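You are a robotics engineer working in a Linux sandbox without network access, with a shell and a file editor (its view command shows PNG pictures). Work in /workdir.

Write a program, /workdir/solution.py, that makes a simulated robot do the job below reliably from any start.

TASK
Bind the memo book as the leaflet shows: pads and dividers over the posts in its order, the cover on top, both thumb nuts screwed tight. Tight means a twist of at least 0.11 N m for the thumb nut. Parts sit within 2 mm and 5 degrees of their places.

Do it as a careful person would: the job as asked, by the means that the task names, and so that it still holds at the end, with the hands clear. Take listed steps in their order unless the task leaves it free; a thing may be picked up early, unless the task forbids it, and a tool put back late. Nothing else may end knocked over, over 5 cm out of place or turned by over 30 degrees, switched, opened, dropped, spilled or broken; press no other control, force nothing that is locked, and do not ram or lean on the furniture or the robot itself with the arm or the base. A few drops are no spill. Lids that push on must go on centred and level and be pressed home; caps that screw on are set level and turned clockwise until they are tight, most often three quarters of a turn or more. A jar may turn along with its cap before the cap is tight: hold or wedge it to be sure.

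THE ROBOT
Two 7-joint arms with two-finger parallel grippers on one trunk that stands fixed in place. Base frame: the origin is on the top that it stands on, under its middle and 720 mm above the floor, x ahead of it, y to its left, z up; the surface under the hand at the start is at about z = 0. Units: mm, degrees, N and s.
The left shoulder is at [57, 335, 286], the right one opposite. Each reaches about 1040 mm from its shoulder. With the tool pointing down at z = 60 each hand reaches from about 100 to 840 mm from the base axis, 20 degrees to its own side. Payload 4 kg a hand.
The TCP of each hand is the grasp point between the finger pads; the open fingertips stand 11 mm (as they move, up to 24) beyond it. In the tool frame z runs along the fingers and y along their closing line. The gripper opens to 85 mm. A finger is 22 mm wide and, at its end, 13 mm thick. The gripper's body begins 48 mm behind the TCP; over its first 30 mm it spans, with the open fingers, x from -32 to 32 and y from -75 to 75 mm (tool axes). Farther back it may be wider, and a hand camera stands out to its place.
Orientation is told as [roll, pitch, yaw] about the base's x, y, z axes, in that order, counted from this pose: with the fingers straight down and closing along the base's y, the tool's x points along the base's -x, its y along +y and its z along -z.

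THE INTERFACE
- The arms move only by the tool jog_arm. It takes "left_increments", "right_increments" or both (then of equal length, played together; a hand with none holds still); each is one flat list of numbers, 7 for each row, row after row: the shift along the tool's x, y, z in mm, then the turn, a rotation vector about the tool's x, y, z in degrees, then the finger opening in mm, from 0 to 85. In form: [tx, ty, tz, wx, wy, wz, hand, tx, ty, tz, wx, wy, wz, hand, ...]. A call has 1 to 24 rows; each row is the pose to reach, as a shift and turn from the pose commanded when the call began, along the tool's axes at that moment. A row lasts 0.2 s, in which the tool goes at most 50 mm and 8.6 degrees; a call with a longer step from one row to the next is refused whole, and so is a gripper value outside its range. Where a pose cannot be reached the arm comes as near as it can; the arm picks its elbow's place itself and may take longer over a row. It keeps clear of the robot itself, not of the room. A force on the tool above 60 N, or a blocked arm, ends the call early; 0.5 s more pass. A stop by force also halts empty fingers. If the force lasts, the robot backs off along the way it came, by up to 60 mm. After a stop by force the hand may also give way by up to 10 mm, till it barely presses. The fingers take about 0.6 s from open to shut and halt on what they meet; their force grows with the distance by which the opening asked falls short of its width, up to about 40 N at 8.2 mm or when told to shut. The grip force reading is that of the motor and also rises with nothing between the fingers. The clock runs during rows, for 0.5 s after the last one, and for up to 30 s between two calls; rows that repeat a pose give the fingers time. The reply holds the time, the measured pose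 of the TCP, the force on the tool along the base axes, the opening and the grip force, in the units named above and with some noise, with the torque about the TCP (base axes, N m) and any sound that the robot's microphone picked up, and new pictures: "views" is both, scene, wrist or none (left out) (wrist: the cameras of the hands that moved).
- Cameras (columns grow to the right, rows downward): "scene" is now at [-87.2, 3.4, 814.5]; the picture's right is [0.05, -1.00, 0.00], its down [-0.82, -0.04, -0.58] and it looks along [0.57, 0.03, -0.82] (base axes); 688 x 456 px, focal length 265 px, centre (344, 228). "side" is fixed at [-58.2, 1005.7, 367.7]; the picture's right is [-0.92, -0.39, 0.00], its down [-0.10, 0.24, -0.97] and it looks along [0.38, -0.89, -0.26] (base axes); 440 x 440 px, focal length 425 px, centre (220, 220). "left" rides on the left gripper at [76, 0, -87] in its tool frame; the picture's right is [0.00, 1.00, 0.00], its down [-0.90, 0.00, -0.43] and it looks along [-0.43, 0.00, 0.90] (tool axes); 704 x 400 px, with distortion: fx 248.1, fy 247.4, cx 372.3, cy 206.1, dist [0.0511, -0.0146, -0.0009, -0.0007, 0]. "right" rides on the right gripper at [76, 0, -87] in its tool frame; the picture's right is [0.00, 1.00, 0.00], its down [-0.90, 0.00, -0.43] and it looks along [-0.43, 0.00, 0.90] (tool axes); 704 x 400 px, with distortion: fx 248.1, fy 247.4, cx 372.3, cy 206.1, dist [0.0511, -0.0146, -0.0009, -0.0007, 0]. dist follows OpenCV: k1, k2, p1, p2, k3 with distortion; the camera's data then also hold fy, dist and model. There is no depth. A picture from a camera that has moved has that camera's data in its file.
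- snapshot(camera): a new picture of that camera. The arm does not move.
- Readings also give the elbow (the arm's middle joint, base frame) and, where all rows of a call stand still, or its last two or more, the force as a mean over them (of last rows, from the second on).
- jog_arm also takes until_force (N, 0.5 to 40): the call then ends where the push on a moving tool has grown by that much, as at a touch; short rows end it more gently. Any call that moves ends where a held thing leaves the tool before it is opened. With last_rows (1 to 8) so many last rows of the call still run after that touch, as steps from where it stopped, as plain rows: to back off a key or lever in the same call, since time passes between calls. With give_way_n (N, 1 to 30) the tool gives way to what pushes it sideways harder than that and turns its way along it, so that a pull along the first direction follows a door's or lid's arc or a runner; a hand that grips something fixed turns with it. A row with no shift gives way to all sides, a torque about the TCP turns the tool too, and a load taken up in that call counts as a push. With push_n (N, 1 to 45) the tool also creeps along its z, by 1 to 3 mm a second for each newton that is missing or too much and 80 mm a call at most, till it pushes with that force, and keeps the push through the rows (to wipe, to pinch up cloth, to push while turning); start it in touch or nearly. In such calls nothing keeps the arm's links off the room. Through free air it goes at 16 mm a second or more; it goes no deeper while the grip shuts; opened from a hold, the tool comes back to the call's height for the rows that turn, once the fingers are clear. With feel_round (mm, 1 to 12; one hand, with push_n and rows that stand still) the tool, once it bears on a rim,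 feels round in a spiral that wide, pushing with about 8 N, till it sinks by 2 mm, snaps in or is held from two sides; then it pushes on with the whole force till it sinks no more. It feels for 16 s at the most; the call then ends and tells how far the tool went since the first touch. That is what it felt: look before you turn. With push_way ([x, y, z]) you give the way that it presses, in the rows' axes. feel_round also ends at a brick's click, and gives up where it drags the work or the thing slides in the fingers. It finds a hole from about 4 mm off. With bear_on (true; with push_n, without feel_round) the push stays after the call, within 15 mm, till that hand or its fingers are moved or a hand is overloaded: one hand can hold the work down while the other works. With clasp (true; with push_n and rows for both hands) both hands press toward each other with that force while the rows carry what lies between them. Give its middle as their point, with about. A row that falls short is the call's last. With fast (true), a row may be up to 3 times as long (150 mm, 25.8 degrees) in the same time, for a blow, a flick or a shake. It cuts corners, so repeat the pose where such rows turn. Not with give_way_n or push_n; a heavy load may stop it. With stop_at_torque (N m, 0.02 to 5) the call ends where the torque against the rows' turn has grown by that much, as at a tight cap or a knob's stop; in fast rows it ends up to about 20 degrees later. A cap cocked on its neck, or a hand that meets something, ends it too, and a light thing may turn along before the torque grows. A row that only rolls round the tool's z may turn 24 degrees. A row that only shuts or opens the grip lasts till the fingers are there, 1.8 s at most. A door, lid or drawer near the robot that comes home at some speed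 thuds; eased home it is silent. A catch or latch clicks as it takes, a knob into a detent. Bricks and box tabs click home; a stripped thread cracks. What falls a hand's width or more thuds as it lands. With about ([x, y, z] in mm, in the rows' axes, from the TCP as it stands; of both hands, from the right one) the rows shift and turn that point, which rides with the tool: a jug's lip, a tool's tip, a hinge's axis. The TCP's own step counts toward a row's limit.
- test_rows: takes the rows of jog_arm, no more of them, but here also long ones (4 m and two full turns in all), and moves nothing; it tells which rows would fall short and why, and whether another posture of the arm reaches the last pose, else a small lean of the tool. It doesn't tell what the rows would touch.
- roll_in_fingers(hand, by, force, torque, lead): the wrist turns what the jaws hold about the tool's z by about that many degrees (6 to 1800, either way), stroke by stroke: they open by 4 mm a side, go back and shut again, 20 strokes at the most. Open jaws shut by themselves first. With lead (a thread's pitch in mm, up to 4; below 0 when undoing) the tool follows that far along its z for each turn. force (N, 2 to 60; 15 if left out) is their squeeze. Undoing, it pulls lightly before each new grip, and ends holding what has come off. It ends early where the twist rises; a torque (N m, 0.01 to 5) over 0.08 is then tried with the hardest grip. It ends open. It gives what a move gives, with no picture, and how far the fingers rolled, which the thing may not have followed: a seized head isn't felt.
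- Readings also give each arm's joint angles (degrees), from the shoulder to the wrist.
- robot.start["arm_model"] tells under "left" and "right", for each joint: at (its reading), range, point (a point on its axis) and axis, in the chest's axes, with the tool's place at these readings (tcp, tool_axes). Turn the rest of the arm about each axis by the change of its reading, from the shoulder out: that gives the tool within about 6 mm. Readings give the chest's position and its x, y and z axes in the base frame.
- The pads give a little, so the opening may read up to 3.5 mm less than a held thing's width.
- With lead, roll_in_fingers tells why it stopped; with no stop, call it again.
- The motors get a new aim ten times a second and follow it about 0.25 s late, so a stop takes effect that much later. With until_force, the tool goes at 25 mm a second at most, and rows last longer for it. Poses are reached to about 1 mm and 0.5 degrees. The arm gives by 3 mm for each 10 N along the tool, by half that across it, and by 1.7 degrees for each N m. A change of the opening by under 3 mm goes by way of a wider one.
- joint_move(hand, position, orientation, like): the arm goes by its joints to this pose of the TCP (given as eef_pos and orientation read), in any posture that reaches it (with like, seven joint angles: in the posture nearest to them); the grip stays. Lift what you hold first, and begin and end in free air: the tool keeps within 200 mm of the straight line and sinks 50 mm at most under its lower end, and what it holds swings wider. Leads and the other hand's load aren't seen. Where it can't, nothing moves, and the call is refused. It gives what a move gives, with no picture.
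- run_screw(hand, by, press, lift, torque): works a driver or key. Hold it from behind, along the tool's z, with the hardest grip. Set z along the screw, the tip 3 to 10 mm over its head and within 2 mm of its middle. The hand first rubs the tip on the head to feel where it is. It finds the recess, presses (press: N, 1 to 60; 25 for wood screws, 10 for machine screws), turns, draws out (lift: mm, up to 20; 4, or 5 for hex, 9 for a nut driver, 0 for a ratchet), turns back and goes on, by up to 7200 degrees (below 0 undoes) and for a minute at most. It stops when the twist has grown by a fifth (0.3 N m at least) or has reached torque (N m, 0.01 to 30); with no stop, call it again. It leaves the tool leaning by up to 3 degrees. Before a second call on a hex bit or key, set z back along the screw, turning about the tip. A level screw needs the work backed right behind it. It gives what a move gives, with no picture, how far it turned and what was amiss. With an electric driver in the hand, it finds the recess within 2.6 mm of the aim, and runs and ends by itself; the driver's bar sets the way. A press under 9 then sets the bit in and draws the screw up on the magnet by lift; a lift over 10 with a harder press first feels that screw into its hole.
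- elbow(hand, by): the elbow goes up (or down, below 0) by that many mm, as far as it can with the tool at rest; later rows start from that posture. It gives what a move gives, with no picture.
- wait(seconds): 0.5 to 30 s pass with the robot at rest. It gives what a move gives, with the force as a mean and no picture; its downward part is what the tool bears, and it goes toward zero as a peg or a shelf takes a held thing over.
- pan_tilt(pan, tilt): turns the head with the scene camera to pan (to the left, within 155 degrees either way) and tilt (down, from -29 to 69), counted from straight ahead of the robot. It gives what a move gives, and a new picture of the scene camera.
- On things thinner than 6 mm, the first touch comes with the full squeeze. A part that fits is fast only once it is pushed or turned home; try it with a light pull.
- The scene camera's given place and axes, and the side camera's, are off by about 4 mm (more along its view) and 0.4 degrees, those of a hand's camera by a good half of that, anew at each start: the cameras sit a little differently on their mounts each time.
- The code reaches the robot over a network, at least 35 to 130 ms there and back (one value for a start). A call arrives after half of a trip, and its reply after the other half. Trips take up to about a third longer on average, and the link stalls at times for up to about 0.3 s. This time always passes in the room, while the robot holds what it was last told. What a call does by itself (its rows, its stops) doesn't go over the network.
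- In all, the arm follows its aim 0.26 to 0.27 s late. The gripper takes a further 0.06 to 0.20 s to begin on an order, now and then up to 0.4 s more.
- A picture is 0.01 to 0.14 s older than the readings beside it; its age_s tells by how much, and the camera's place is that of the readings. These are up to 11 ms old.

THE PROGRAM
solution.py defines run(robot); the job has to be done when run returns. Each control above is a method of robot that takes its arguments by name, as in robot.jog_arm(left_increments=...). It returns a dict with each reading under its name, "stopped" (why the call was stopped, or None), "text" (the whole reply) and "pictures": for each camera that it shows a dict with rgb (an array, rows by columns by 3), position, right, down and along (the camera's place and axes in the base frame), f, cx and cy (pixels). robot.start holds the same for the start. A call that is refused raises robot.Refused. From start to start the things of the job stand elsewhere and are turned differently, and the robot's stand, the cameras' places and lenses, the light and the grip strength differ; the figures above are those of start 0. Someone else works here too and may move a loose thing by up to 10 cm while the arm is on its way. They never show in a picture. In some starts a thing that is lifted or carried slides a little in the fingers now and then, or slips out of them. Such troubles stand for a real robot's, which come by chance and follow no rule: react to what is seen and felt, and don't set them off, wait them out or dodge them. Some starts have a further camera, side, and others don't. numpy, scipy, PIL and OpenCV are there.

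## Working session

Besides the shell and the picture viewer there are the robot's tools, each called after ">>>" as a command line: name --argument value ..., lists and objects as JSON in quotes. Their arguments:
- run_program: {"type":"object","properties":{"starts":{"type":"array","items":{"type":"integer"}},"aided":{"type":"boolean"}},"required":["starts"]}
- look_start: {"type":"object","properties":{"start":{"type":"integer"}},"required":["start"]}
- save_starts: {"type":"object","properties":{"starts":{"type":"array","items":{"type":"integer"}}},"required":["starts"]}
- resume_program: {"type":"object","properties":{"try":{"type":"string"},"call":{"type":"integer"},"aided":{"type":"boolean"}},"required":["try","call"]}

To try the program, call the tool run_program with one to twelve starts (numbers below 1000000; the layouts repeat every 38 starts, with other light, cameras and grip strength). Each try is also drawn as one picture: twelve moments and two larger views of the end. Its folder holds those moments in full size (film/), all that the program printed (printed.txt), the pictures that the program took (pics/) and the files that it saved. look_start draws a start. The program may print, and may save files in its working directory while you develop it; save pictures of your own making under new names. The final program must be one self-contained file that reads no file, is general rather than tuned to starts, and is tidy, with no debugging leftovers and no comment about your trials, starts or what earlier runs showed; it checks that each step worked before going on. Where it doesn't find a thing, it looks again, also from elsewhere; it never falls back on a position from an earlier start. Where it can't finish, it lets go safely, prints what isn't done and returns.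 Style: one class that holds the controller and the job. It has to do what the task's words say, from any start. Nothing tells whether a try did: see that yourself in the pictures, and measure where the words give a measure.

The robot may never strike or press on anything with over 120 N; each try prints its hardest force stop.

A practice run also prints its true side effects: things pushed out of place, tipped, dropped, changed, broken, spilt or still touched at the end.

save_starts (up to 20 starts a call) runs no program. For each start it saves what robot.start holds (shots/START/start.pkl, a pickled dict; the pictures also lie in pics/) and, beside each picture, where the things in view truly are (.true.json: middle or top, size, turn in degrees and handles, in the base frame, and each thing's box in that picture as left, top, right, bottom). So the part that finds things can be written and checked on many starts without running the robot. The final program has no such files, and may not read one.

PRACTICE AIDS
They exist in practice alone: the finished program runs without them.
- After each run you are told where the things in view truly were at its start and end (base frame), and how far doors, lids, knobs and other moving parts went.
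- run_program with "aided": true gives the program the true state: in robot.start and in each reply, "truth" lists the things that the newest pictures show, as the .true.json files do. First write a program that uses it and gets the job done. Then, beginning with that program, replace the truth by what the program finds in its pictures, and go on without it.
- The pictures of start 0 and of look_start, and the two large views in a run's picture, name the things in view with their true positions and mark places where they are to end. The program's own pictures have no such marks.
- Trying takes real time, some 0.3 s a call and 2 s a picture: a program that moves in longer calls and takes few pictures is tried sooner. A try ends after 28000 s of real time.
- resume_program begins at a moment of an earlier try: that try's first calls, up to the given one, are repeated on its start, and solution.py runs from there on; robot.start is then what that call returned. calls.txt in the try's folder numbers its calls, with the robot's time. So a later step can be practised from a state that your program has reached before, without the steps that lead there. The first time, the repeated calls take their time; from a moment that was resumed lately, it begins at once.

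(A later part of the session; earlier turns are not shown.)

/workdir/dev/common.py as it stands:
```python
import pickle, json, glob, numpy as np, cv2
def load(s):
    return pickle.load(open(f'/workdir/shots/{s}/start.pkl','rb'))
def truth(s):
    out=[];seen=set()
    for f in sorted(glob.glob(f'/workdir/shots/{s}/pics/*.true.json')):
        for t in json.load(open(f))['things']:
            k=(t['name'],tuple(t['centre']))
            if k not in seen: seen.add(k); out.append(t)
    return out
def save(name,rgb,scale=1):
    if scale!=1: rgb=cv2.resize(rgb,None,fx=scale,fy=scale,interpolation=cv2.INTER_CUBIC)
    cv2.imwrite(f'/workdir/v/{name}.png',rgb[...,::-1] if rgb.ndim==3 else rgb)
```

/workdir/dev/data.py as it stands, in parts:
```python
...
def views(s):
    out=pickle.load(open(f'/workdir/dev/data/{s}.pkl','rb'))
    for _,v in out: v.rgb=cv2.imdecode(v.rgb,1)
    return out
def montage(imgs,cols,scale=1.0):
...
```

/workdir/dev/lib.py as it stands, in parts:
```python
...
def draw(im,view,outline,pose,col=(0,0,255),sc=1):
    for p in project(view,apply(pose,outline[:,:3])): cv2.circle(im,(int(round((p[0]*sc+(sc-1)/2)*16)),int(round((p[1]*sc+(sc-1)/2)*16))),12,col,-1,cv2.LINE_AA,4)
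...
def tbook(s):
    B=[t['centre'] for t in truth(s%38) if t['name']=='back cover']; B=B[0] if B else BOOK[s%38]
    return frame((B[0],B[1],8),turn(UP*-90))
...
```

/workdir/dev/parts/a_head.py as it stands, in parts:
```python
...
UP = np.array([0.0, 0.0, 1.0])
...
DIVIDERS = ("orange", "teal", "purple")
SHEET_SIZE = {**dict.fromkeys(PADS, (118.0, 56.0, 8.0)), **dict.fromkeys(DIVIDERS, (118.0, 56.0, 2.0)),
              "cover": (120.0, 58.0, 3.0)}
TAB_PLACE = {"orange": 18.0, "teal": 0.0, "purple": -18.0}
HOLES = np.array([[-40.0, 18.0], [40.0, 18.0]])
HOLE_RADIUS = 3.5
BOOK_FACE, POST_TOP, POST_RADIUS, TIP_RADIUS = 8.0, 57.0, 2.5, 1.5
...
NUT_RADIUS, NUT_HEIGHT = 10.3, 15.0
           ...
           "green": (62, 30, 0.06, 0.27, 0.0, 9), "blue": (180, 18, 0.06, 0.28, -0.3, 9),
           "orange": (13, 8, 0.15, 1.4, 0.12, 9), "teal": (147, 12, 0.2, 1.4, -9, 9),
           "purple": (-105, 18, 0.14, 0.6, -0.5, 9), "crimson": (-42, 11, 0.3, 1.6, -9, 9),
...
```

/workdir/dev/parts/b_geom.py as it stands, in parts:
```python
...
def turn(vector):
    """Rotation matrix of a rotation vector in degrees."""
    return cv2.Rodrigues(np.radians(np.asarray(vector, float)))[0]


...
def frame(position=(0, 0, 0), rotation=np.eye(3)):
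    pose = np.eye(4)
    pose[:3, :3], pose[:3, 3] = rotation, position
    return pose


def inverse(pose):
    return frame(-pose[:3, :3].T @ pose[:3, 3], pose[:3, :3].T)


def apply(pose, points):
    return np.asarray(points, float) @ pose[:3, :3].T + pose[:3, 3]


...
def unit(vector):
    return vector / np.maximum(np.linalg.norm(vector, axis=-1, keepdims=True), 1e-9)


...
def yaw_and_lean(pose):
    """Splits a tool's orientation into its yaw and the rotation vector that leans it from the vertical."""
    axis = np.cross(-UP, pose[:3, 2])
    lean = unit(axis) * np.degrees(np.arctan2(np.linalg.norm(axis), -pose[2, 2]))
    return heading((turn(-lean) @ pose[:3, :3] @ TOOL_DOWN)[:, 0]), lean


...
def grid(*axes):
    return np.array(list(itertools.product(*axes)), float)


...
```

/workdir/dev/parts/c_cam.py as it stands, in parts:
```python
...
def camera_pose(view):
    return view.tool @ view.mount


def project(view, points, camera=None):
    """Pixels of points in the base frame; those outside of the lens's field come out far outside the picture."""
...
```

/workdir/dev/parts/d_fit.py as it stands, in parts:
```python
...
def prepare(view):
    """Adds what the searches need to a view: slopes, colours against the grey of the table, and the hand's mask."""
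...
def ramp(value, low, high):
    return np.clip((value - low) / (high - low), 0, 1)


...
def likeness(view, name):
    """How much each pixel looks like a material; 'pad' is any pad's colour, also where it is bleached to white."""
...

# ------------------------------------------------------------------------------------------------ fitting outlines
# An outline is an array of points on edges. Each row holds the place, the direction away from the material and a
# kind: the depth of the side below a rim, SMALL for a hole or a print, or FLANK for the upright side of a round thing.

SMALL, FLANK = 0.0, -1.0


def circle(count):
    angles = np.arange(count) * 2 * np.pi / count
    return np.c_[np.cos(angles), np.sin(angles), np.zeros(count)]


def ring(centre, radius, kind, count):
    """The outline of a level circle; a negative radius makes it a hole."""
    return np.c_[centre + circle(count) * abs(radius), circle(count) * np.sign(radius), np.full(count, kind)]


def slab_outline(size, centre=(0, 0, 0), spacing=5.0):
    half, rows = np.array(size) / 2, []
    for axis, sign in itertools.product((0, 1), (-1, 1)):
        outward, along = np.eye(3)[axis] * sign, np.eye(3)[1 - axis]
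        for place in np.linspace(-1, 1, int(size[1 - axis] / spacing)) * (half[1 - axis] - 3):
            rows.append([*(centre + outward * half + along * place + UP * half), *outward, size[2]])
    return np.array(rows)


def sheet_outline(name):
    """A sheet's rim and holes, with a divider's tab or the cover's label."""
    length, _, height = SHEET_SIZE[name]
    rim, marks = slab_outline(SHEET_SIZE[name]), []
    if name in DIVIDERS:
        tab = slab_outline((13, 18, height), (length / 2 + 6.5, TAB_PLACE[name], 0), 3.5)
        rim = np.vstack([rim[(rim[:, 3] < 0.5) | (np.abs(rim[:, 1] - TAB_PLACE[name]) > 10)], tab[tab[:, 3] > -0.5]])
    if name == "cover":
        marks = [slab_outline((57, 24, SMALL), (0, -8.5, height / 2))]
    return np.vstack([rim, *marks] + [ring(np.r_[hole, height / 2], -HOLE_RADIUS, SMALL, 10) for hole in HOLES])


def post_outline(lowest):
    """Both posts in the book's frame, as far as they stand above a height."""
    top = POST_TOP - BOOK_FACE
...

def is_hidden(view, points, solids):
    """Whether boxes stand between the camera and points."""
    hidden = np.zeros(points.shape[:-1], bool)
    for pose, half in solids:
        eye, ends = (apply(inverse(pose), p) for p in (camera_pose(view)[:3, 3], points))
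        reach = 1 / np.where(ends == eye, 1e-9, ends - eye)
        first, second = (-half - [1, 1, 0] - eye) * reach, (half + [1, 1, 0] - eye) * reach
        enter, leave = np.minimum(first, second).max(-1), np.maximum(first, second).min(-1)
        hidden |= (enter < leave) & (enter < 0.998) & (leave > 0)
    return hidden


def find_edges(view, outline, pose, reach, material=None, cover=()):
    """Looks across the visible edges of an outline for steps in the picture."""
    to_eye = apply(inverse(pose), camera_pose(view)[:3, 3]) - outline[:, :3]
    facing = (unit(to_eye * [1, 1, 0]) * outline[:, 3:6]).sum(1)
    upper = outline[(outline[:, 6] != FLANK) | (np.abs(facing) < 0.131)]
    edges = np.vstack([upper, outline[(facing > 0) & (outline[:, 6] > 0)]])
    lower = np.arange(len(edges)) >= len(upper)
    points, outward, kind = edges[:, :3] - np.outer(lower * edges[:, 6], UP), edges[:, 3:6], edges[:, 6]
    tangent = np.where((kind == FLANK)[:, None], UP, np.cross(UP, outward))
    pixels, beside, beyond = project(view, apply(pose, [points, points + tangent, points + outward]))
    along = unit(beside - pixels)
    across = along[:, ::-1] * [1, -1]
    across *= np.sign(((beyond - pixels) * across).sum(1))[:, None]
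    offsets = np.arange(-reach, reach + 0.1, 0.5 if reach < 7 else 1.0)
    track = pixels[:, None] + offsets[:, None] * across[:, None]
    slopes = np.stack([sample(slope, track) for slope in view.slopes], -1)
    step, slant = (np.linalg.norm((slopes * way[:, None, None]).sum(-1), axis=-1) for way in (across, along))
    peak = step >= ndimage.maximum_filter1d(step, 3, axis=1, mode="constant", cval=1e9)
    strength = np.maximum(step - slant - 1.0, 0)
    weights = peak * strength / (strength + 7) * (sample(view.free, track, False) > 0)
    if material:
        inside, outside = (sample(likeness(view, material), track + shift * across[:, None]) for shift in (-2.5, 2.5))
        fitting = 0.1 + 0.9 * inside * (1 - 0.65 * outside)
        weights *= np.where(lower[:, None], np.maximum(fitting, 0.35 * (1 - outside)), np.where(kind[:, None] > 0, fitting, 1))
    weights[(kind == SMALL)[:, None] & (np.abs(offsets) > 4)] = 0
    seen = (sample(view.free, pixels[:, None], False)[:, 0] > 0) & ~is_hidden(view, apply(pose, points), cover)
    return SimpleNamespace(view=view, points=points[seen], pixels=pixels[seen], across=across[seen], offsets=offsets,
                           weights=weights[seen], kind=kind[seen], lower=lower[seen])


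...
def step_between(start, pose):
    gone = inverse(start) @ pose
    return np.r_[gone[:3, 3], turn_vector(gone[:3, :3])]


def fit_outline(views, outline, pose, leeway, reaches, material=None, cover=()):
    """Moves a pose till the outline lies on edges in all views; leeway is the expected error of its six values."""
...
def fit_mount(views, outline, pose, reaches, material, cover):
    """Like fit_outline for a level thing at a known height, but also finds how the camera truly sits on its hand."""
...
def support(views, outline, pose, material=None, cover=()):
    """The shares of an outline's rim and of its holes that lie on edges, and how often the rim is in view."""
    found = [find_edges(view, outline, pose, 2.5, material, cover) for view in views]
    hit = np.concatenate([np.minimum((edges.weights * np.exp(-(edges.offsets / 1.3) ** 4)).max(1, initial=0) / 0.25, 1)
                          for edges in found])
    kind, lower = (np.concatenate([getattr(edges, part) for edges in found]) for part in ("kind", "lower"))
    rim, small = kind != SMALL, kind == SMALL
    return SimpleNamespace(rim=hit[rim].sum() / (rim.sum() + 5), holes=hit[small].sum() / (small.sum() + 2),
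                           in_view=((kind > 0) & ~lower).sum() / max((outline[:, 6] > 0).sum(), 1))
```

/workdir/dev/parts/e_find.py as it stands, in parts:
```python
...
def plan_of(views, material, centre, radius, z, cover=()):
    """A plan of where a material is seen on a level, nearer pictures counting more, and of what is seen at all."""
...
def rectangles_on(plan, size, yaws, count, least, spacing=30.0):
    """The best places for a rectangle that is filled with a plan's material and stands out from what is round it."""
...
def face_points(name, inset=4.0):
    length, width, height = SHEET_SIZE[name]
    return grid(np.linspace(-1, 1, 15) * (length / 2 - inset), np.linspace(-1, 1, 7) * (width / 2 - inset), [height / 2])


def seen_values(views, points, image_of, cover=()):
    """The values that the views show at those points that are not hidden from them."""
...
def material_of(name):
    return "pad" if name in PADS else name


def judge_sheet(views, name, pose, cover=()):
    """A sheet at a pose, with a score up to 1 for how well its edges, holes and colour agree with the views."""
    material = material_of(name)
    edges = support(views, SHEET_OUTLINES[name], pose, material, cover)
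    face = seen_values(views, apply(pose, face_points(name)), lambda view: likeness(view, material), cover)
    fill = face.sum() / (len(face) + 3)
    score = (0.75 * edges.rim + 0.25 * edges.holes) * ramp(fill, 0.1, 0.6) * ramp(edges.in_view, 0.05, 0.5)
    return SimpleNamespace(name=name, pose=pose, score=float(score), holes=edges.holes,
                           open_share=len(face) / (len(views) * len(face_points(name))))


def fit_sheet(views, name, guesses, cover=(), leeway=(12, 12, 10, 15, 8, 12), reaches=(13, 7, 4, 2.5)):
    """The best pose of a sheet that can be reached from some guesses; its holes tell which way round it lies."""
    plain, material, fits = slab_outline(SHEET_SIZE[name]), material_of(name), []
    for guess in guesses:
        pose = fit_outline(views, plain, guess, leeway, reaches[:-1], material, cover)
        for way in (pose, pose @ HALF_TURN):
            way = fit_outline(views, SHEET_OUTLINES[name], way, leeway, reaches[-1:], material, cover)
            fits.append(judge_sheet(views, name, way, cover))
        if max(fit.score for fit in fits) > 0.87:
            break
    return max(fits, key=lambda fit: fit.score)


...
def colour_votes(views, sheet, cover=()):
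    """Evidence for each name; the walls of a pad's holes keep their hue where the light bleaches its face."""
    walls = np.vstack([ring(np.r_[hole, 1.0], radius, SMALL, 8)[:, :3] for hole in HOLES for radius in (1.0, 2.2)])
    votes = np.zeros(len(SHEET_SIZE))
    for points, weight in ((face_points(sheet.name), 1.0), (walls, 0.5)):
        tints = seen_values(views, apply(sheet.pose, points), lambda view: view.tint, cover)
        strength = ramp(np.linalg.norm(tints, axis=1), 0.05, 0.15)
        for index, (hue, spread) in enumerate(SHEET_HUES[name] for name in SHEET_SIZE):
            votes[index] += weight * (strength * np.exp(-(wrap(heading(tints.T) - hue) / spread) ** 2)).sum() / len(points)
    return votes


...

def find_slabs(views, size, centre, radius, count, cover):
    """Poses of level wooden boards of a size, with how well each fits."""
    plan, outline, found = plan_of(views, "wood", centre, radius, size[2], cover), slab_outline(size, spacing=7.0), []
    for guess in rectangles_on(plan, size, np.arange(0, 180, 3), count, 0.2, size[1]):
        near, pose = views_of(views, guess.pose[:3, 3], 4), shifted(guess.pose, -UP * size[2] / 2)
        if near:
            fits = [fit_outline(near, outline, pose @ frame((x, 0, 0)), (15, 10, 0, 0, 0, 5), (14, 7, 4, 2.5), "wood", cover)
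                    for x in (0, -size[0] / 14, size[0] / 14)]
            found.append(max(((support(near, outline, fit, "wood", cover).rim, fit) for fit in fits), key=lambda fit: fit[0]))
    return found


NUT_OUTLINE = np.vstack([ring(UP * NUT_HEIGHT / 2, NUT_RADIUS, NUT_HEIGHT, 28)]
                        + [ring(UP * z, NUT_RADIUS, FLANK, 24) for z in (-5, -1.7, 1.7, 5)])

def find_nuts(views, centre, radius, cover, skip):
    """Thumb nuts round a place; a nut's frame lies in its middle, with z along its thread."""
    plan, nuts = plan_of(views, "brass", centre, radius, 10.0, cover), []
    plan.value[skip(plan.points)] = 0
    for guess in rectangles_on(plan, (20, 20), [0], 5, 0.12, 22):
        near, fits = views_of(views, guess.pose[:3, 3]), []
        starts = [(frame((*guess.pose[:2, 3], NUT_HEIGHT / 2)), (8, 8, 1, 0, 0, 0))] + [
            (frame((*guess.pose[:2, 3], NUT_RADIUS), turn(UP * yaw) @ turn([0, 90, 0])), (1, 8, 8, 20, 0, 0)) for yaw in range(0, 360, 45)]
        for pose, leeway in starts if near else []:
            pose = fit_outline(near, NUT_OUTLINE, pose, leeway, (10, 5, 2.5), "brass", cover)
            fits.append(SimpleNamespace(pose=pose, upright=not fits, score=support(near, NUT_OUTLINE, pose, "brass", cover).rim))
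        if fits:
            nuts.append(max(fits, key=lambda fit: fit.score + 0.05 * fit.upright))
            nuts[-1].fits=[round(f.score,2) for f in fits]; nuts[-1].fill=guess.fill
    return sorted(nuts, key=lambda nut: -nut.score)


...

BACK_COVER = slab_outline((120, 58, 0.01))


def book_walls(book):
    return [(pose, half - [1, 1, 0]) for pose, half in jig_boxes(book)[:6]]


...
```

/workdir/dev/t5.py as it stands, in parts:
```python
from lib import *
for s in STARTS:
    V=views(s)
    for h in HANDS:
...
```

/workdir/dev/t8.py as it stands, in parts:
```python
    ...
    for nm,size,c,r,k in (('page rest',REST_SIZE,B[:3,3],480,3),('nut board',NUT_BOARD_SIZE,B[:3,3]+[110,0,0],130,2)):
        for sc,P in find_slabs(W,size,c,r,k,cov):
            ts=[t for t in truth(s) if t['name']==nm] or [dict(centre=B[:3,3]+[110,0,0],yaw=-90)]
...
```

View /workdir/v/a.png

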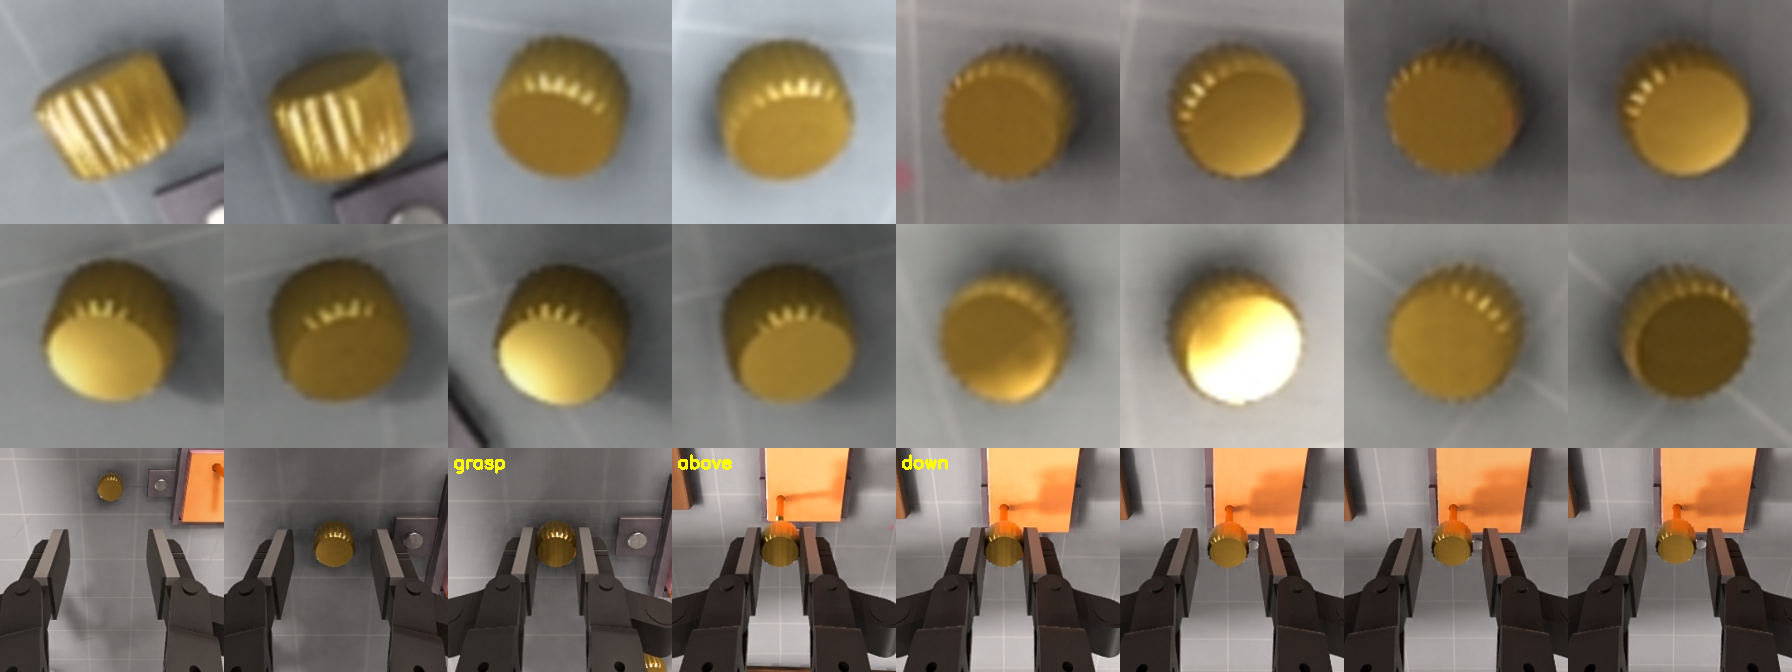

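```bash
cd /workdir/dev; python - <<'E'
s=open('parts/d_fit.py').read()
a=s.index('# ------------------------------------------------------------------------------------------------ fitting outlines'); b=s.index('def is_hidden')
s=s[:a]+'''# ------------------------------------------------------------------------------------------------ fitting outlines
# An outline is an array of points on edges. A row holds the place, the normals of the two faces that meet there and
# a kind: the upper or lower rim of a slab, a hole or print in its face, or an edge that shows only as a silhouette.

UPPER, LOWER, MARK, SILHOUETTE = range(4)


def edge_rows(places, first, second, kind):
    return np.hstack([*np.broadcast_arrays(places, first, second), np.full((len(places), 1), kind)])


def circle(count, phase=0.0):
    angles = (np.arange(count) + phase) * 2 * np.pi / count
    return np.c_[np.cos(angles), np.sin(angles), np.zeros(count)]


def slab_outline(size, centre=(0, 0, 0), spacing=5.0):
    half, parts = np.array(size) / 2, []
    for axis, sign in itertools.product((0, 1), (-1, 1)):
        outward, along = np.eye(3)[axis] * sign, np.eye(3)[1 - axis]
        places = centre + outward * half + np.outer(np.linspace(-1, 1, int(size[1 - axis] / spacing)) * (half[1 - axis] - 3), along)
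        parts += [edge_rows(places + UP * half, UP, outward, UPPER), edge_rows(places - UP * half, -UP, outward, LOWER)]
    return np.vstack(parts)


def turned_outline(profile, centre=(0, 0, 0), spacing=4.0):
    """The silhouette of an upright round thing, from the radii and heights of its side, lowest first."""
    radii, heights = np.array(profile, float).T
    slopes = [np.arctan2(r0 - r1, z1 - z0) for r0, r1, z0, z1 in zip(radii, radii[1:], heights, heights[1:])]
    faces, parts = [-np.pi / 2, *slopes, np.pi / 2], []

    def normals(slope, phase=0.0):
        return circle(24, phase) * np.cos(slope) + UP * np.sin(slope)

    for index, (radius, z) in enumerate(profile):
        parts.append(edge_rows(centre + circle(24) * radius + UP * z, normals(faces[index]), normals(faces[index + 1]), SILHOUETTE))
        for level in np.arange(z + 1, heights[index + 1] - 0.9, spacing) if index < len(slopes) else []:
            places = centre + circle(24) * np.interp(level, heights, radii) + UP * level
            parts.append(edge_rows(places, normals(slopes[index], -0.5), normals(slopes[index], 0.5), SILHOUETTE))
    return np.vstack(parts)


def sheet_outline(name):
    """A sheet's rim and holes, with a divider's tab or the cover's label."""
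    length, _, height = SHEET_SIZE[name]
    parts = [slab_outline(SHEET_SIZE[name])]
    if name in DIVIDERS:
        tab = slab_outline((13, 18, height), (length / 2 + 6.5, TAB_PLACE[name], 0), 3.5)
        parts = [parts[0][(parts[0][:, 6] < 0.5) | (np.abs(parts[0][:, 1] - TAB_PLACE[name]) > 10)], tab[tab[:, 6] > -0.5]]
    if name == "cover":
        label = slab_outline((57, 24, height), (0, -8.5, 0))[:, :9]
        parts.append(edge_rows(*np.hsplit(label[label[:, 5] > 0], 3), MARK))
    holes = [edge_rows(np.r_[hole, height / 2] + circle(10) * HOLE_RADIUS, UP, -circle(10), MARK) for hole in HOLES]
    return np.vstack(parts + holes)


def post_outline(lowest):
    """Both posts in the book's frame, as far as they stand above a height."""
    top = POST_TOP - BOOK_FACE
    profile = [(POST_RADIUS, min(lowest + 3, top - 7)), (POST_RADIUS, top - 6), (TIP_RADIUS, top)]
    return np.vstack([turned_outline(profile, np.r_[hole, 0], 3.0)[24:] for hole in HOLES])


SHEET_OUTLINES = {name: sheet_outline(name) for name in SHEET_SIZE}
NUT_OUTLINE = turned_outline([(NUT_RADIUS, -7.5), (NUT_RADIUS, 5.3), (8.7, 7.5)], spacing=2.5)
BACK_COVER = slab_outline((120, 58, 0))
HALF_TURN = frame(rotation=turn(UP * 180))


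'''+s[b:]
a=s.index('def find_edges'); b=s.index('    along = unit(beside - pixels)')
s=s[:a]+'''def find_edges(view, outline, pose, reach, material=None, cover=()):
    """Looks across the visible edges of an outline for steps in the picture."""
    to_eye = apply(inverse(pose), camera_pose(view)[:3, 3]) - outline[:, :3]
    first, second = ((to_eye * outline[:, part]).sum(1) > 0 for part in (slice(3, 6), slice(6, 9)))
    edges = outline[np.where(outline[:, 9] == SILHOUETTE, first != second, first | second)]
    points, kind, tangent = edges[:, :3], edges[:, 9], unit(np.cross(edges[:, 3:6], edges[:, 6:9]))
    outward = edges[:, 6:9] + edges[:, 3:6] * (kind == SILHOUETTE)[:, None]
    pixels, beside, beyond = project(view, apply(pose, [points, points + tangent, points + outward]))
'''+s[b:]
s=s.replace('''        weights *= np.where(lower[:, None], np.maximum(fitting, 0.35 * (1 - outside)), np.where(kind[:, None] > 0, fitting, 1))
    weights[(kind == SMALL)[:, None] & (np.abs(offsets) > 4)] = 0
''','''        weights *= np.choose(kind.astype(int)[:, None], [fitting, *np.maximum(fitting, [0.35 * (1 - outside), 1 + 0 * inside, 0.5 * (1 - outside)])])
    weights[(kind == MARK)[:, None] & (np.abs(offsets) > 4)] = 0
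''')
s=s.replace("kind=kind[seen], lower=lower[seen])","kind=kind[seen], in_view=seen.mean() if len(seen) else 0.0)")
a=s.index('    kind, lower = (np.concatenate')
s=s[:a]+'''    marks = np.concatenate([edges.kind for edges in found]) == MARK
    return SimpleNamespace(rim=hit[~marks].sum() / ((~marks).sum() + 5), marks=hit[marks].sum() / (marks.sum() + 2),
                           in_view=sum(edges.in_view for edges in found))
'''
s=s.replace("of its holes that lie on edges, and how often the rim is in view","of its marks that lie on edges, and how many times it is in view")
open('parts/d_fit.py','w').write(s)

s=open('parts/e_find.py').read()
s=s.replace('BACK_COVER = slab_outline((120, 58, 0.01))\n\n\n','')
a=s.index('NUT_OUTLINE ='); b=s.index('def find_nuts'); s=s[:a]+s[b:]
s=s.replace("np.vstack([ring(np.r_[hole, 1.0], radius, SMALL, 8)[:, :3] for","np.vstack([np.r_[hole, 1.0] + circle(8) * radius for")
s=s.replace("(8, 8, 1, 0, 0, 0)","(8, 8, 0.3, 0, 0, 0)").replace("(1, 8, 8, 20, 0, 0)","(0.3, 8, 8, 20, 0, 0)")
a=s.index('def judge_sheet'); b=s.index('def fit_sheet')
s=s[:a]+'''def contrast(views, pose, first, second, cover):
    """How much two patches of a sheet's face differ in colour, or None where one of them is hidden."""
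    gaps = []
    for view in views:
        colours = [seen_values([view], apply(pose, patch), lambda seen: seen.image, cover) for patch in (first, second)]
        if min(len(colour) for colour in colours) > 2:
            gaps.append(np.linalg.norm(np.median(colours[0], axis=0) - np.median(colours[1], axis=0)))
    return np.mean(gaps) if gaps else None


def judge_sheet(views, name, pose, cover=()):
    """A sheet at a pose, with a score up to 1 for how well its edges, colour, tab and label agree with the views."""
    material, top = material_of(name), [SHEET_SIZE[name][2] / 2]
    edges = support(views, SHEET_OUTLINES[name], pose, material, cover)
    face = seen_values(views, apply(pose, face_points(name)), lambda view: likeness(view, material), cover)
    score = (0.75 * edges.rim + 0.25 * edges.marks) * ramp(face.sum() / (len(face) + 3), 0.1, 0.6) * ramp(edges.in_view, 0.05, 0.5)
    label = contrast(views, pose, grid((-24, -12, 12, 24), (-1, -16), top), grid((-45, -35, 35, 45), (0, -10, -20), top), cover)
    if label is not None and name not in DIVIDERS:
        score *= 1 - 0.5 * (ramp(label, 45, 20) if name == "cover" else ramp(label, 60, 100))
    tab = grid((63, 66, 69), TAB_PLACE.get(name, TAB_PLACE["orange"]) + np.array([-4, 4]), top)
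    step = contrast(views, pose, tab, tab - [14, 0, 0], cover)
    if step is not None and name != "cover":
        score *= 1 - (0.3 * ramp(step, 35, 70) if name in DIVIDERS else 0.25 * ramp(step, 18, 8))
    return SimpleNamespace(name=name, pose=pose, score=float(score), in_view=edges.in_view,
                           open_share=len(face) / (len(views) * len(face_points(name))))


'''+s[b:]
s=s.replace('''    plan, outline, found = plan_of(views, "wood", centre, radius, size[2], cover), slab_outline(size, spacing=7.0), []
    for guess in rectangles_on(plan, size, np.arange(0, 180, 3), count, 0.2, size[1]):''','''    plan, outline, found = plan_of(views, "wood", centre, radius, size[2], cover), slab_outline(size, spacing=7.0), []
    plan.value[~plan.seen] = 0.35
    for guess in rectangles_on(plan, size, np.arange(-30, 31, 3) + yaw, count, 0.25, size[0] * 0.7):''').replace("def find_slabs(views, size, centre,","def find_slabs(views, size, yaw, centre,")
s=s.replace("for x in (0, -size[0] / 14, size[0] / 14)]","for x in np.array([0, -1, 1, -2, 2]) * size[0] / 16]")
open('parts/e_find.py','w').write(s)
s=open('parts/a_head.py').read()
s=s.replace('"orange": (13, 8, 0.15, 1.4, 0.12, 9)','"orange": (13, 8, 0.15, 1.4, -0.1, 9)')
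open('parts/a_head.py','w').write(s)
s=open('t8.py').read().replace("find_slabs(W,size,c","find_slabs(W,size,90*(nm[0]=='n'),c")
open('t8.py','w').write(s)
E
python t5.py | awk '{s+=1; print $1,$2,$3,$4,$5,$6,$(NF-3),$(NF-2),$(NF-1),$NF}' | tr '\n' ';'; echo; python t10.py
```

```text
4 l [0. 0.2 0.3] [ 0.89 [0.5 0.1 0.4];4 r [-0.2 -0.4 -0.1] [1.2 0.82 [0.5 0.2 0.8];23 l [0.2 0.3 0.2] [ 0.9 [0.6 0.2 0.5];23 r [ 0.1 0.3 -0.2] 0.87 [0.3 0.2 0.3];7 l [-0.2 0.6 0. ] 0.8 [0.2 0.1 0.2];7 r [-0.2 0.3 -0.3] [ 0.82 [0.4 0.6 0.7];11 l [-0.3 0.4 0.1] [ 0.89 [0.5 0.2 0.2];11 r [-0.2 -0.1 0. ] 0.81 [0.1 0.1 0.4];14 l [-0. -0.2 0. ] 0.87 [0.2 0.3 0.1];14 r [-0.1 0.2 0.2] [ 0.83 [0.3 0.1 0.3];28 l [0.1 0. 0.2] [-0.5 0.85 [0.1 0.1 0.4];28 r [ 0.1 -0. 0. 0.88 [0.4 0.4 0.4];34 l [ 0.2 -0. -0. 0.85 [0.3 0.2 0.3];34 r [ 0.3 -0. -0.1] 0.85 [0.2 0.2 0.7];10 l [ 0.2 -0.3 -0.2] 0.57 [0.2 0. 0.5];10 r [-0.1 0.4 0.3] [ 0.76 [0.4 0.2 0.8];27 l [0.2 0.2 0.5] [ 0.79 [0.3 0.8 0.8];27 r [-0. 0.2 -0.6] [ 0.87 [0.2 0.6 0.6];13 l [ 0.3 0. -0.6] 0.81 [1. 0.2 0.2];13 r [-0. 0.1 -0.1] [-0.8 0.91 [0.1 0.2 0.3];21 l [-0.4 0.5 0.1] [ 0.84 [0.6 0.3 0.9];21 r [-0.3 0. -0.5] [-0.4 0.82 [0.5 0.5 0.7];26 l [ 0. -0.1 -0.2] 0.84 [0.1 0.5 0.6];26 r [ 0. -0.1 0.1] 0.87 [0.2 0.1 0.2];31 l [ 0. 0.4 -0.4] 0.78 [0.3 0.5 0.8];31 r [-0.1 0.2 -0.1] [ 0.86 [0.2 0.3 0.5];32 l [-0.2 0.1 0.1] [-0.8 0.91 [0.1 0.1 0.5];32 r [-0.9 2.3 0.7] [ 0.78 [0.5 0.6 0.5];
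4 10s (yellow 0.61 [ 0. -0.  0.] -180 1 o1.0) N0.83/0.83/0.62/f0.9[-0.6 -0.  -0.4] N0.76/0.76/0.64/f0.9[-0.3 -0.6 -0.6]
23 11s N0.88/0.88/0.67/f0.6[-0.2  0.4 -0.2] N0.87/0.87/0.68/f0.9[ 0.9 -0.  -0.4]
7 6s (pink 0.44 [19.  4.  1.] 1 -1 o0.8) N0.88/0.88/0.82/f0.9[-55.6 -23.4  -0.7] N0.82/0.82/0.64/f0.9[1.3 0.  0. ] N0.90/0.90/0.65/f0.9[0.4 0.3 0. ] N0.86/0.86/0.56/f0.8[56.3 24.  -0.6]
11 9s (orange 0.56 [  1. -25.  -2.] 180 3 o1.0) (teal 0.51 [ -3. -13.   0.] 180 0 o0.5) (orange 0.76 [ -0. -22.   1.] -180 0 o0.6) N0.81/0.81/0.64/f0.9[-0.1 -0.1 -0.8] N0.83/0.83/0.65/f0.9[-0.  -0.6 -0.9] N0.18/0.18/0.20/f0.1[ 60.8 -45.2  -0.5]
14 8s yellow* 0.90 [-0.1 -0.8  2.4] 0 0 o1.0 (pink 0.52 [-20.  70.  -8.] 110 54 o0.6) N0.86/0.86/0.64/f0.9[ 0.8 -0.7 -0.2] N0.84/0.84/0.66/f0.9[ 0.5  0.6 -0.7]
28 10s (cover 0.43 [291. -16.  11.] 125 -9 o1.0) (teal 0.84 [-19.   2. -18.] 0 7 o0.8) (green 0.42 [21. 24. -1.] 86 25 o0.7) N0.88/0.88/0.56/f0.9[ 0.1 -0.4 -1.1] N0.80/0.80/0.57/f0.9[-0.7 -0.5 -1.2]
34 10s (orange 0.52 [ -3. -12.   1.] 179 0 o0.7) (teal 0.61 [  6.  -9. -14.] -0 11 o0.7) N0.91/0.91/0.77/f0.7[ 46.7 -56.2  -0.4] N0.74/0.74/0.58/f0.8[ 0.4 -0.  -0.5] N0.81/0.81/0.57/f0.8[-46.7  55.7  -0.4] N0.79/0.79/0.61/f0.9[-0.5 -0.1 -0.8]
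10 10s pink* 0.93 [-0.1  0.3 -6.4] 0 -1 o1.0 (cover 0.52 [-98.  36.   7.] -47 8 o1.0) (cover 0.44 [-155.   50.   10.] -47 12 o0.7) orange* 0.50 [-2.   0.1 -6.4] -0 1 o1.0 green* 0.96 [-1.5 -0.  -5.6] 0 -0 o1.0 cover* 0.94 [-0.1 -0.2 -6.3] 0 0 o1.0 N0.51/0.51/0.51/f0.8[ 1.3  0.  -0.4] N0.27/0.20/0.27/f0.1[-35.5 -47.5   2.2] N0.22/0.22/0.27/f0.2[ 52.7 -61.2  -0.6] N0.40/0.40/0.39/f0.8[ 2.3 -1.4 -0.7]
27 12s (yellow 0.66 [-150.  511.   -9.] 46 -17 o1.0) (blue 0.54 [-3. -0. -1.] 180 -8 o1.0) (orange 0.48 [  2. -20.  -8.] -0 9 o0.5) N0.77/0.77/0.64/f0.9[-0.4 -0.1 -0.8] N0.76/0.76/0.61/f0.9[-0.1 -0.9 -1. ]
13 13s (blue 0.44 [ -5.   3. -13.] -168 29 o1.0) (yellow 0.64 [-5.  5. -8.] 180 6 o0.7) (purple 0.56 [ -9.  17. -19.] 2 13 o0.6) N0.92/0.92/0.70/f0.9[-0.3  0.4 -1.5] N0.76/0.76/0.63/f0.8[ 0.7 -0.2 -0.8]
21 12s pink* 0.89 [-0.1  0.5  2.1] -0 -0 o1.0 orange* 0.96 [0.4 1.1 2.2] 0 1 o0.9 (yellow 0.48 [-143.  650.    1.] 179 -21 o1.0) green* 0.75 [ 0.7 -1.2  1.3] -1 0 o1.0 (blue 0.57 [ 2. -2. -2.] 179 -8 o1.0) purple* 0.73 [ 0.5 -0.9  1. ] -0 0 o1.0 blue* 0.68 [ 1.8 -0.2 -2.2] -0 -8 o1.0 N0.82/0.82/0.65/f0.9[-0.3 -1.   0.1] N0.81/0.81/0.67/f0.9[-0.3  0.  -0.3]
26 9s (orange 0.47 [-4. 23. -1.] 1 1 o0.9) N0.91/0.91/0.72/f0.7[ 0.1 -0.3 -0.2] N0.88/0.88/0.73/f0.7[-0.8 -0.4 -0.4]
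31 10s (cover 0.49 [187. 140. -11.] -120 -6 o1.0) yellow* 0.90 [0.7 0.1 2.1] 0 1 o1.0 N0.88/0.52/0.88/f0.7[-0.3 -0.   0.3] N0.91/0.91/0.72/f0.9[-0.2 -0.2 -0.4]
32 8s yellow* 0.81 [-1.4 -2.7  1.6] 0 -0 o1.0 (blue 0.42 [-33. -11.  29.] -91 5 o0.9) teal* 0.96 [ 2.5 -0.7  1.4] -0 1 o1.0 (orange 0.55 [-26.  36.  -3.] -91 8 o0.4)
[ 0.25 -0.09  0.69 -0.12  0.37  0.93] [0.9  0.93 1.76 0.53 0.85 0.96]
```

```bash
cd /workdir/dev; python t8.py
```

```text
4 9 6.4s 0.90 | 0.97 | 0.93 | 0.95 | 0.89 | 0.96 | 0.73 | 0.87
     4.6s p0.74[0 0]0 p0.74[1 0]-0 n0.77[1 0]0 n0.01[113 -76]0 N0.86/0.82[-1  0] N0.84/0.86[0 1] N0.28/0.12L[  14 -216] N0.26/0.13L[  42 -215] N0.24/0.14L[ 101 -212]
23 10 5.3s 0.89 | 0.48 | 0.91 | 0.91 | 0.85 | 0.93 | 0.88 | 0.89
     4.5s p0.91[1 0]-0 p0.77[-5  0]-1 n0.81[1 0]-0 n0.50[109  67]-0 N0.85/0.50[-1  0] N0.70/0.58[ 0 -1] N0.34/0.19L[-237 -261] N0.31/0.23L[-217 -232] N0.23/0.53L[-182 -233]
7 8 5.5s 0.90 | 0.89 | 0.88 | 0.91 | 0.91 | 0.96 | 0.93 | 0.88
     5.2s p0.77[-1  0]-0 p0.80[-1 -1]0 n0.73[2 0]0 n0.66[109 -61]-0 N0.88/0.42[0 0] N0.82/0.77[ 0 -1]
11 9 6.6s 0.92 | 0.86 | 0.95 | 0.93 | 0.89 | 0.97 | 0.63 | 0.91
     5.5s p0.88[-1  1]0 p0.75[ 0 -1]-0 n0.68[1 0]0 n0.79[107 -52]-0 N0.85/0.55[0 1] N0.75/0.88[0 0] N0.57/0.20L[141 -59]
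14 8 6.0s 0.88 | 0.87 | 0.90 | 0.87 | 0.91 | 0.64 | 0.86 | 0.94
     4.7s p0.69[ 0 -1]-0 p0.75[23  5]-0 n0.70[2 1]0 n0.39[109 -65]-0 N0.94/0.86[-1  0] N0.90/0.79[ 0 -1] N0.31/0.15[-181 -124] N0.22/0.15L[-25 163] N0.21/0.21L[-146 -111]
28 9 5.1s 0.84 | 0.95 | 0.92 | 0.92 | 0.92 | 0.88 | 0.91 blue BAD[  9.  -7. -18.] 2 -1 open1.0 | 0.86
     4.3s p0.71[0 1]-0 p0.66[0 0]0 n0.72[1 0]-0 N0.86/0.81[0 0] N0.79/0.73[1 0] N0.35/0.24[ -36 -234] N0.31/0.25L[-109 -230] N0.29/0.23L[-145 -238]
34 9 7.8s 0.68 | 0.47 | 0.75 | 0.86 | 0.77 | 0.93 | 0.94 | 0.95
     4.6s p0.71[ 2 -1]-1 p0.69[44 -8]-0 n0.72[1 0]-0 n0.00[107  74]0 N0.90/0.84[1 0] N0.88/0.89[0 0] N0.47/0.27[-36 131] N0.46/0.40L[-245 -220] N0.34/0.20L[-10 164]
10 10 6.4s 0.87 | 0.94 | 0.77 | 0.86 | 0.81 | 0.96 | 0.88 | 0.86
     4.5s p0.69[ -17 -667]-13 p0.49[ 2 -4]1 n0.81[1 0]0 n0.34[104  88]-1 N0.56/0.54[0 0] N0.49/0.12L[-36 -48] N0.48/0.86[-1 -4] N0.39/0.14L[-185  270]
27 10 7.0s 0.77 | 0.56 | 0.77 | 0.94 | 0.76 | 0.89 | 0.94 | 0.79
     4.4s p0.62[-2  0]0 p0.68[0 0]0 n0.74[1 0]-1 N0.90/0.88[-1  0] N0.82/0.82[-1  0] N0.37/0.32L[ 120 -186] N0.21/0.14[  60 -201] N0.09/0.15[  39 -126]
13 8 6.2s 0.76 | 0.92 | 0.83 | 0.80 | 0.81 | 0.87 | 0.84 | 0.90
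     4.5s p0.56[-2  1]-1 p0.73[-1  0]0 n0.59[ 0 -1]0 n0.00[104  74]0 N0.86/0.84[0 1] N0.81/0.88[ 0 -1]
21 8 5.7s 0.92 | 0.68 | 0.95 | 0.76 | 0.73 | 0.91 | 0.81 | 0.69
     4.4s p0.82[1 1]-0 p0.69[0 0]-0 n0.76[2 0]-0 n0.00[112 -96]5 N0.88/0.90[0 0] N0.81/0.63[0 0] N0.58/0.26L[  51 -251] N0.41/0.30L[  29 -236] N0.30/0.37[  37 -152]
26 8 5.6s 0.91 | 0.88 | 0.94 | 0.94 | 0.91 | 0.94 | 0.93 | 0.86
     4.6s p0.66[18  2]-2 p0.72[-2  0]-0 n0.72[1 0]-0 n0.00[110  74]0 N0.94/0.84[-1 -1] N0.91/0.92[-1 -1] N0.32/0.15L[  85 -276]
31 10 7.7s 0.89 | 0.90 | 0.96 | 0.95 | 0.77 | 0.97 | 0.87 | 0.92
     6.6s p0.78[ 0 -1]0 p0.73[0 0]0 p0.28[-244    5]1 n0.68[2 1]0 N0.91/0.69L[ 0 -1] N0.88/0.90[-1 -1] N0.40/0.27L[  12 -237] N0.30/0.23[ -27 -252] N0.23/0.32[  32 -247]
32 9 5.4s 0.93 | 0.98 | 0.92 | 0.89 | 0.89 | 0.91 | 0.92 | 0.93
     4.4s p0.80[0 0]0 p0.72[-106 -625]0 n0.54[1 0]-0 N0.86/0.89[1 0] N0.83/0.80[0 0] N0.42/0.15L[249 436]
```

```bash
cd /workdir/dev; cat > t6.py <<'E'
from lib import *
ims=[]
for s,h in ((10,'left'),(32,'right'),(13,'left')):
    W=[prepare(v) for g,v in views(s) if g=='book' and v.camera==h]; m0=W[0].mount
    print([round(yaw_and_lean(v.tool)[0]) for v in W],[round(v.tool[2,3]) for v in W])
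    book=fit_outline(W, BACK_COVER, tbook(s), (15, 15, 0, 0, 0, 8), (24, 12), "crimson"); posts=post_outline(0)
    for outline, reaches in ((BACK_COVER, (8, 5)),(BACK_COVER, (4, 2.5)), (np.vstack([BACK_COVER, posts]), (4, 2.5)), (posts, (2.5, 2.5))):
        book, mount = fit_mount(W, outline, book, reaches, "crimson", book_walls(book))
        print(step_between(tbook(s),book)[[0,1,5]].round(1),step_between(m0,mount).round(1),round(support(W,posts,book).rim,2),round(support(W,BACK_COVER,book,'crimson',book_walls(book)).rim,2))
    for v in W:
        im=cv2.resize(v.rgb,None,fx=3,fy=3,interpolation=cv2.INTER_CUBIC); e=find_edges(v,np.vstack([BACK_COVER,posts]),book,2.5,cover=book_walls(book))
        draw(im,v,e.points,book,(0,255,255),3); c=project(v,[book[:3,3]+[0,0,15]])[0]*3
        ims.append(cv2.getRectSubPix(im,(600,600),tuple(map(float,c))))
save('a',montage(ims[:6],3))
E
python t6.py
```

```text
[90, -180, -180] [108, 109, 108]
[-0.2 -0.   0. ] [ 0.5  0.5  0.1 -0.2 -0.  -0. ] 0.56 0.94
[-0.2 -0.   0.1] [ 0.1 -0.1  1.9 -0.1  0.1  0. ] 0.42 0.86
[-0.4 -0.2  0. ] [ 0.2 -0.5  1.6 -0.3 -0.  -0. ] 0.5 0.89
[0.  0.2 0.1] [ 0.3 -0.4 -2.2 -0.3 -0.  -0. ] 0.72 0.9
[90, 90, 90] [107, 108, 108]
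[0.5 0.7 0.1] [-0.   0.   0.   0.1 -0.   0. ] 0.79 0.93
[-0.8  1.   0.1] [ 0.1  0.7 -3.4 -0.  -0.1 -0. ] 0.76 0.82
[-1.2  1.8  0.4] [ 0.5  0.5 -1.2 -0.2 -0.4 -0.1] 0.84 0.95
[-1.3  2.3  0.6] [ 0.5  0.7 -1.4 -0.1 -0.5 -0.2] 0.8 0.94
[90, 90, -90] [101, 100, 107]
[ 2.2  0.1 -0. ] [-0.8  2.3  1.1 -0.  -0.  -0. ] 0.58 0.87
[1.6 0.2 0.9] [-1.   2.1  3.4 -0.1 -0.  -0. ] 0.62 0.89
[ 0.5 -0.1 -0.2] [-0.7  2.7  3.5  0.3 -0.1  0.2] 0.83 0.88
[-0.1 -0.  -0.6] [-0.1  3.1  4.1  0.3 -0.3  0.2] 0.83 0.88
```

View /workdir/v/a.png

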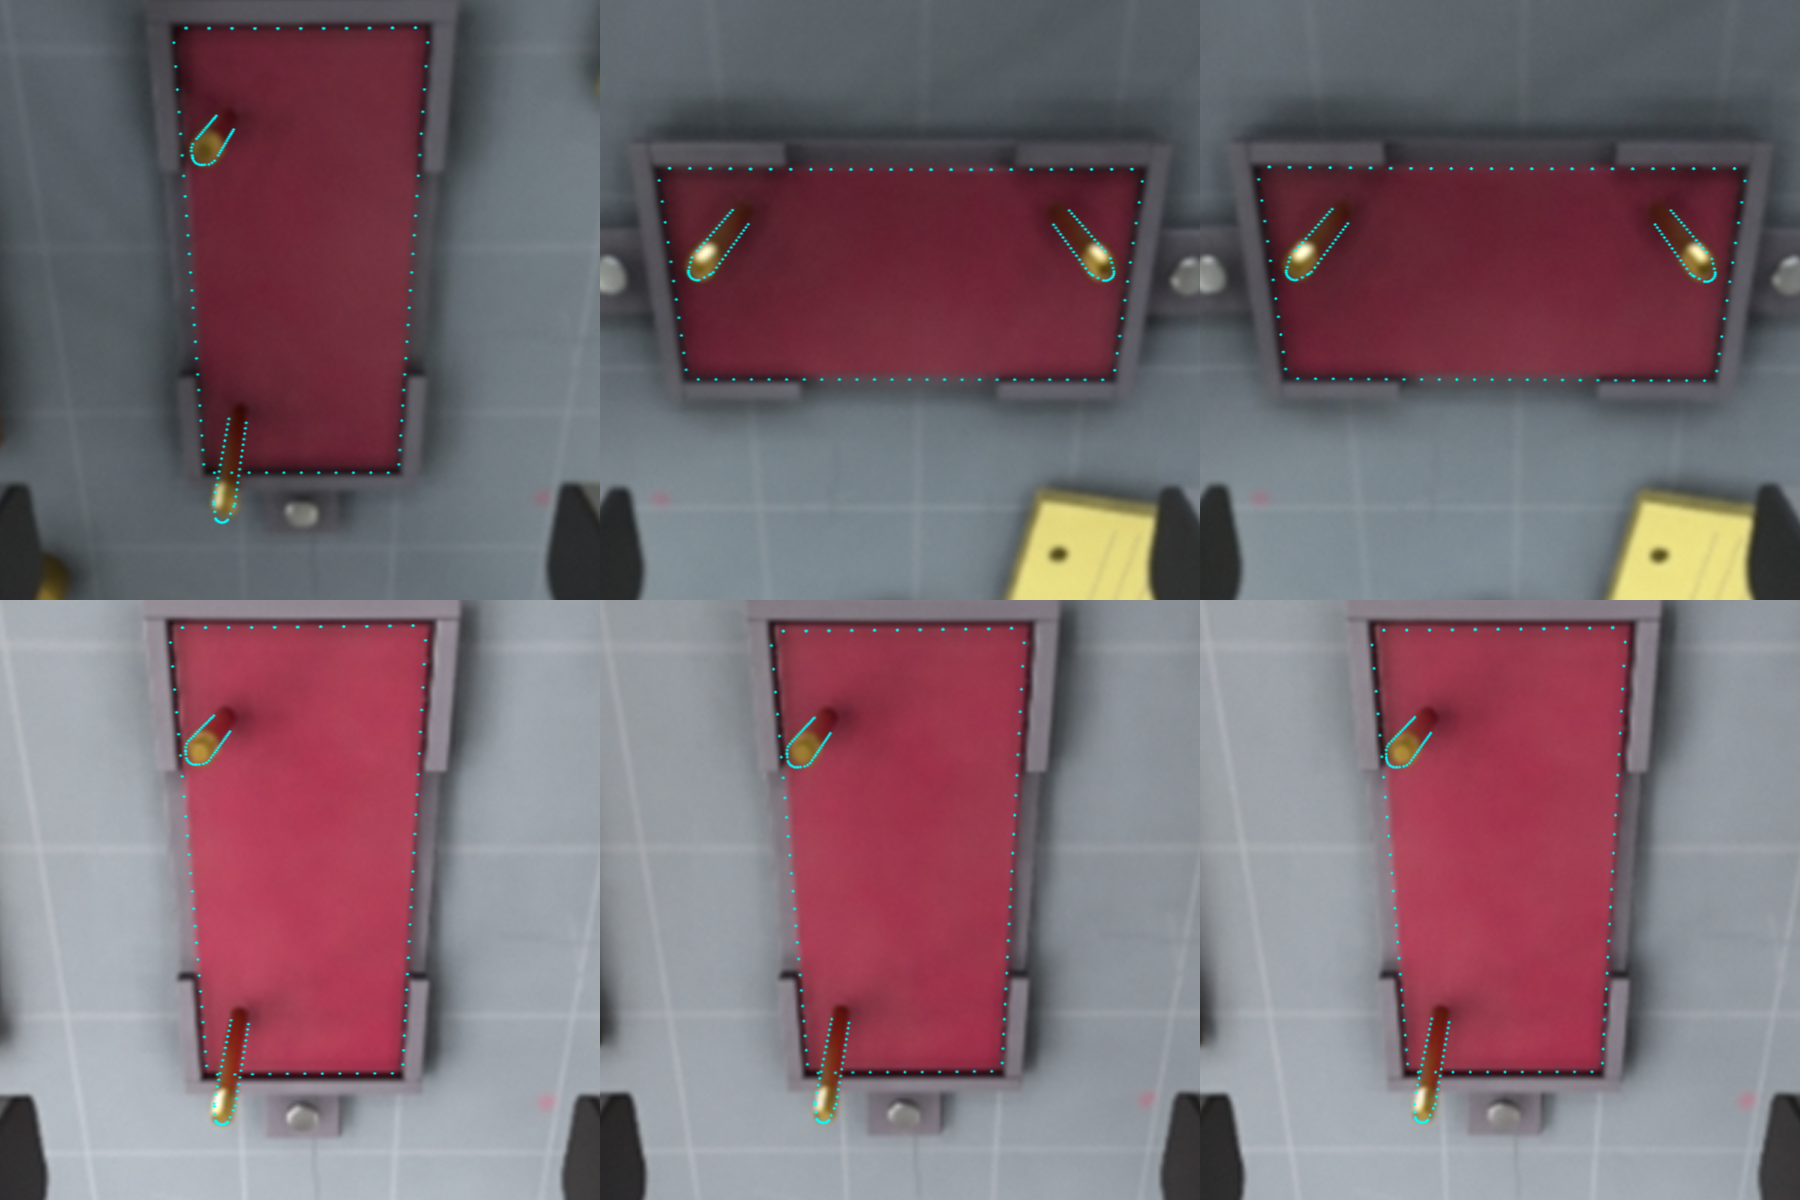

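```bash
cd /workdir; cut -c1-150 runs/008_start32/calls.txt | awk 'NR>25 && NR<62' | cut -c1-110; python - <<'E'
import sys; sys.path.insert(0,'dev')
from lib import *
for g,v in views(32):
    if v.camera=='right': print(g if isinstance(g,str) else g['name'][:5],v.tool[:3,3].round(),np.round(yaw_and_lean(v.tool)[0]),yaw_and_lean(v.tool)[1].round())
E
awk '{print $3,$4}' runs/008_start10/calls.txt | sort | uniq -c | sort -rn | head -4; head -3 runs/008_start10/calls.txt | cut -c1-300
```

```text
26 17.2 s test_rows
27 17.3 s test_rows
28 17.4 s test_rows
29 17.5 s test_rows
30 17.6 s test_rows
31 17.7 s test_rows
32 18.6 s jog_arm
33 18.9 s test_rows
34 23.7 s jog_arm
35 23.9 s test_rows
36 26.4 s jog_arm
37 26.5 s test_rows
38 28.1 s jog_arm
39 29.3 s elbow
40 29.5 s test_rows
41 29.6 s test_rows
42 33.2 s jog_arm
43 33.4 s test_rows
44 36.4 s jog_arm
45 36.5 s test_rows
46 39.7 s jog_arm
47 39.8 s test_rows
48 41.2 s jog_arm
49 45.9 s pan_tilt
50 46.7 s test_rows
51 48.3 s jog_arm
52 48.7 s test_rows
53 53.5 s jog_arm
54 54.8 s jog_arm
55 55.3 s test_rows
56 58.5 s jog_arm
57 58.9 s test_rows
58 60.5 s jog_arm
59 61.0 s test_rows
60 64.2 s jog_arm
61 64.5 s test_rows
start [376.  18. 268.] 0.0 [ 0. -0.  0.]
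survey [ 348. -170.  254.] 0.0 [ 0. -0.  0.]
survey [  94. -150.  253.] -30.0 [-0. -0.  0.]
survey [201. 142. 255.] -90.0 [-0. -0.  0.]
book [240. 145. 107.] 90.0 [-0.  0.  0.]
book [240. 144. 108.] 90.0 [ 0.  0. -0.]
book [240. 144. 108.] 90.0 [ 0. -0.  0.]
punch [ -60. -107.  162.] 0.0 [ -0. -18.   0.]
punch [ -60. -250.  161.] 0.0 [  0. -18.   0.]
tab d [ 206. -166.  120.] 90.0 [-0. -0.  0.]
tab d [ 316. -166.  122.] 90.0 [-0.  0.  0.]
    160 s test_rows
     37 s jog_arm
      8 s elbow
      1 s snapshot
1 0.2 s test_rows
2 0.4 s test_rows
3 0.6 s test_rows
```

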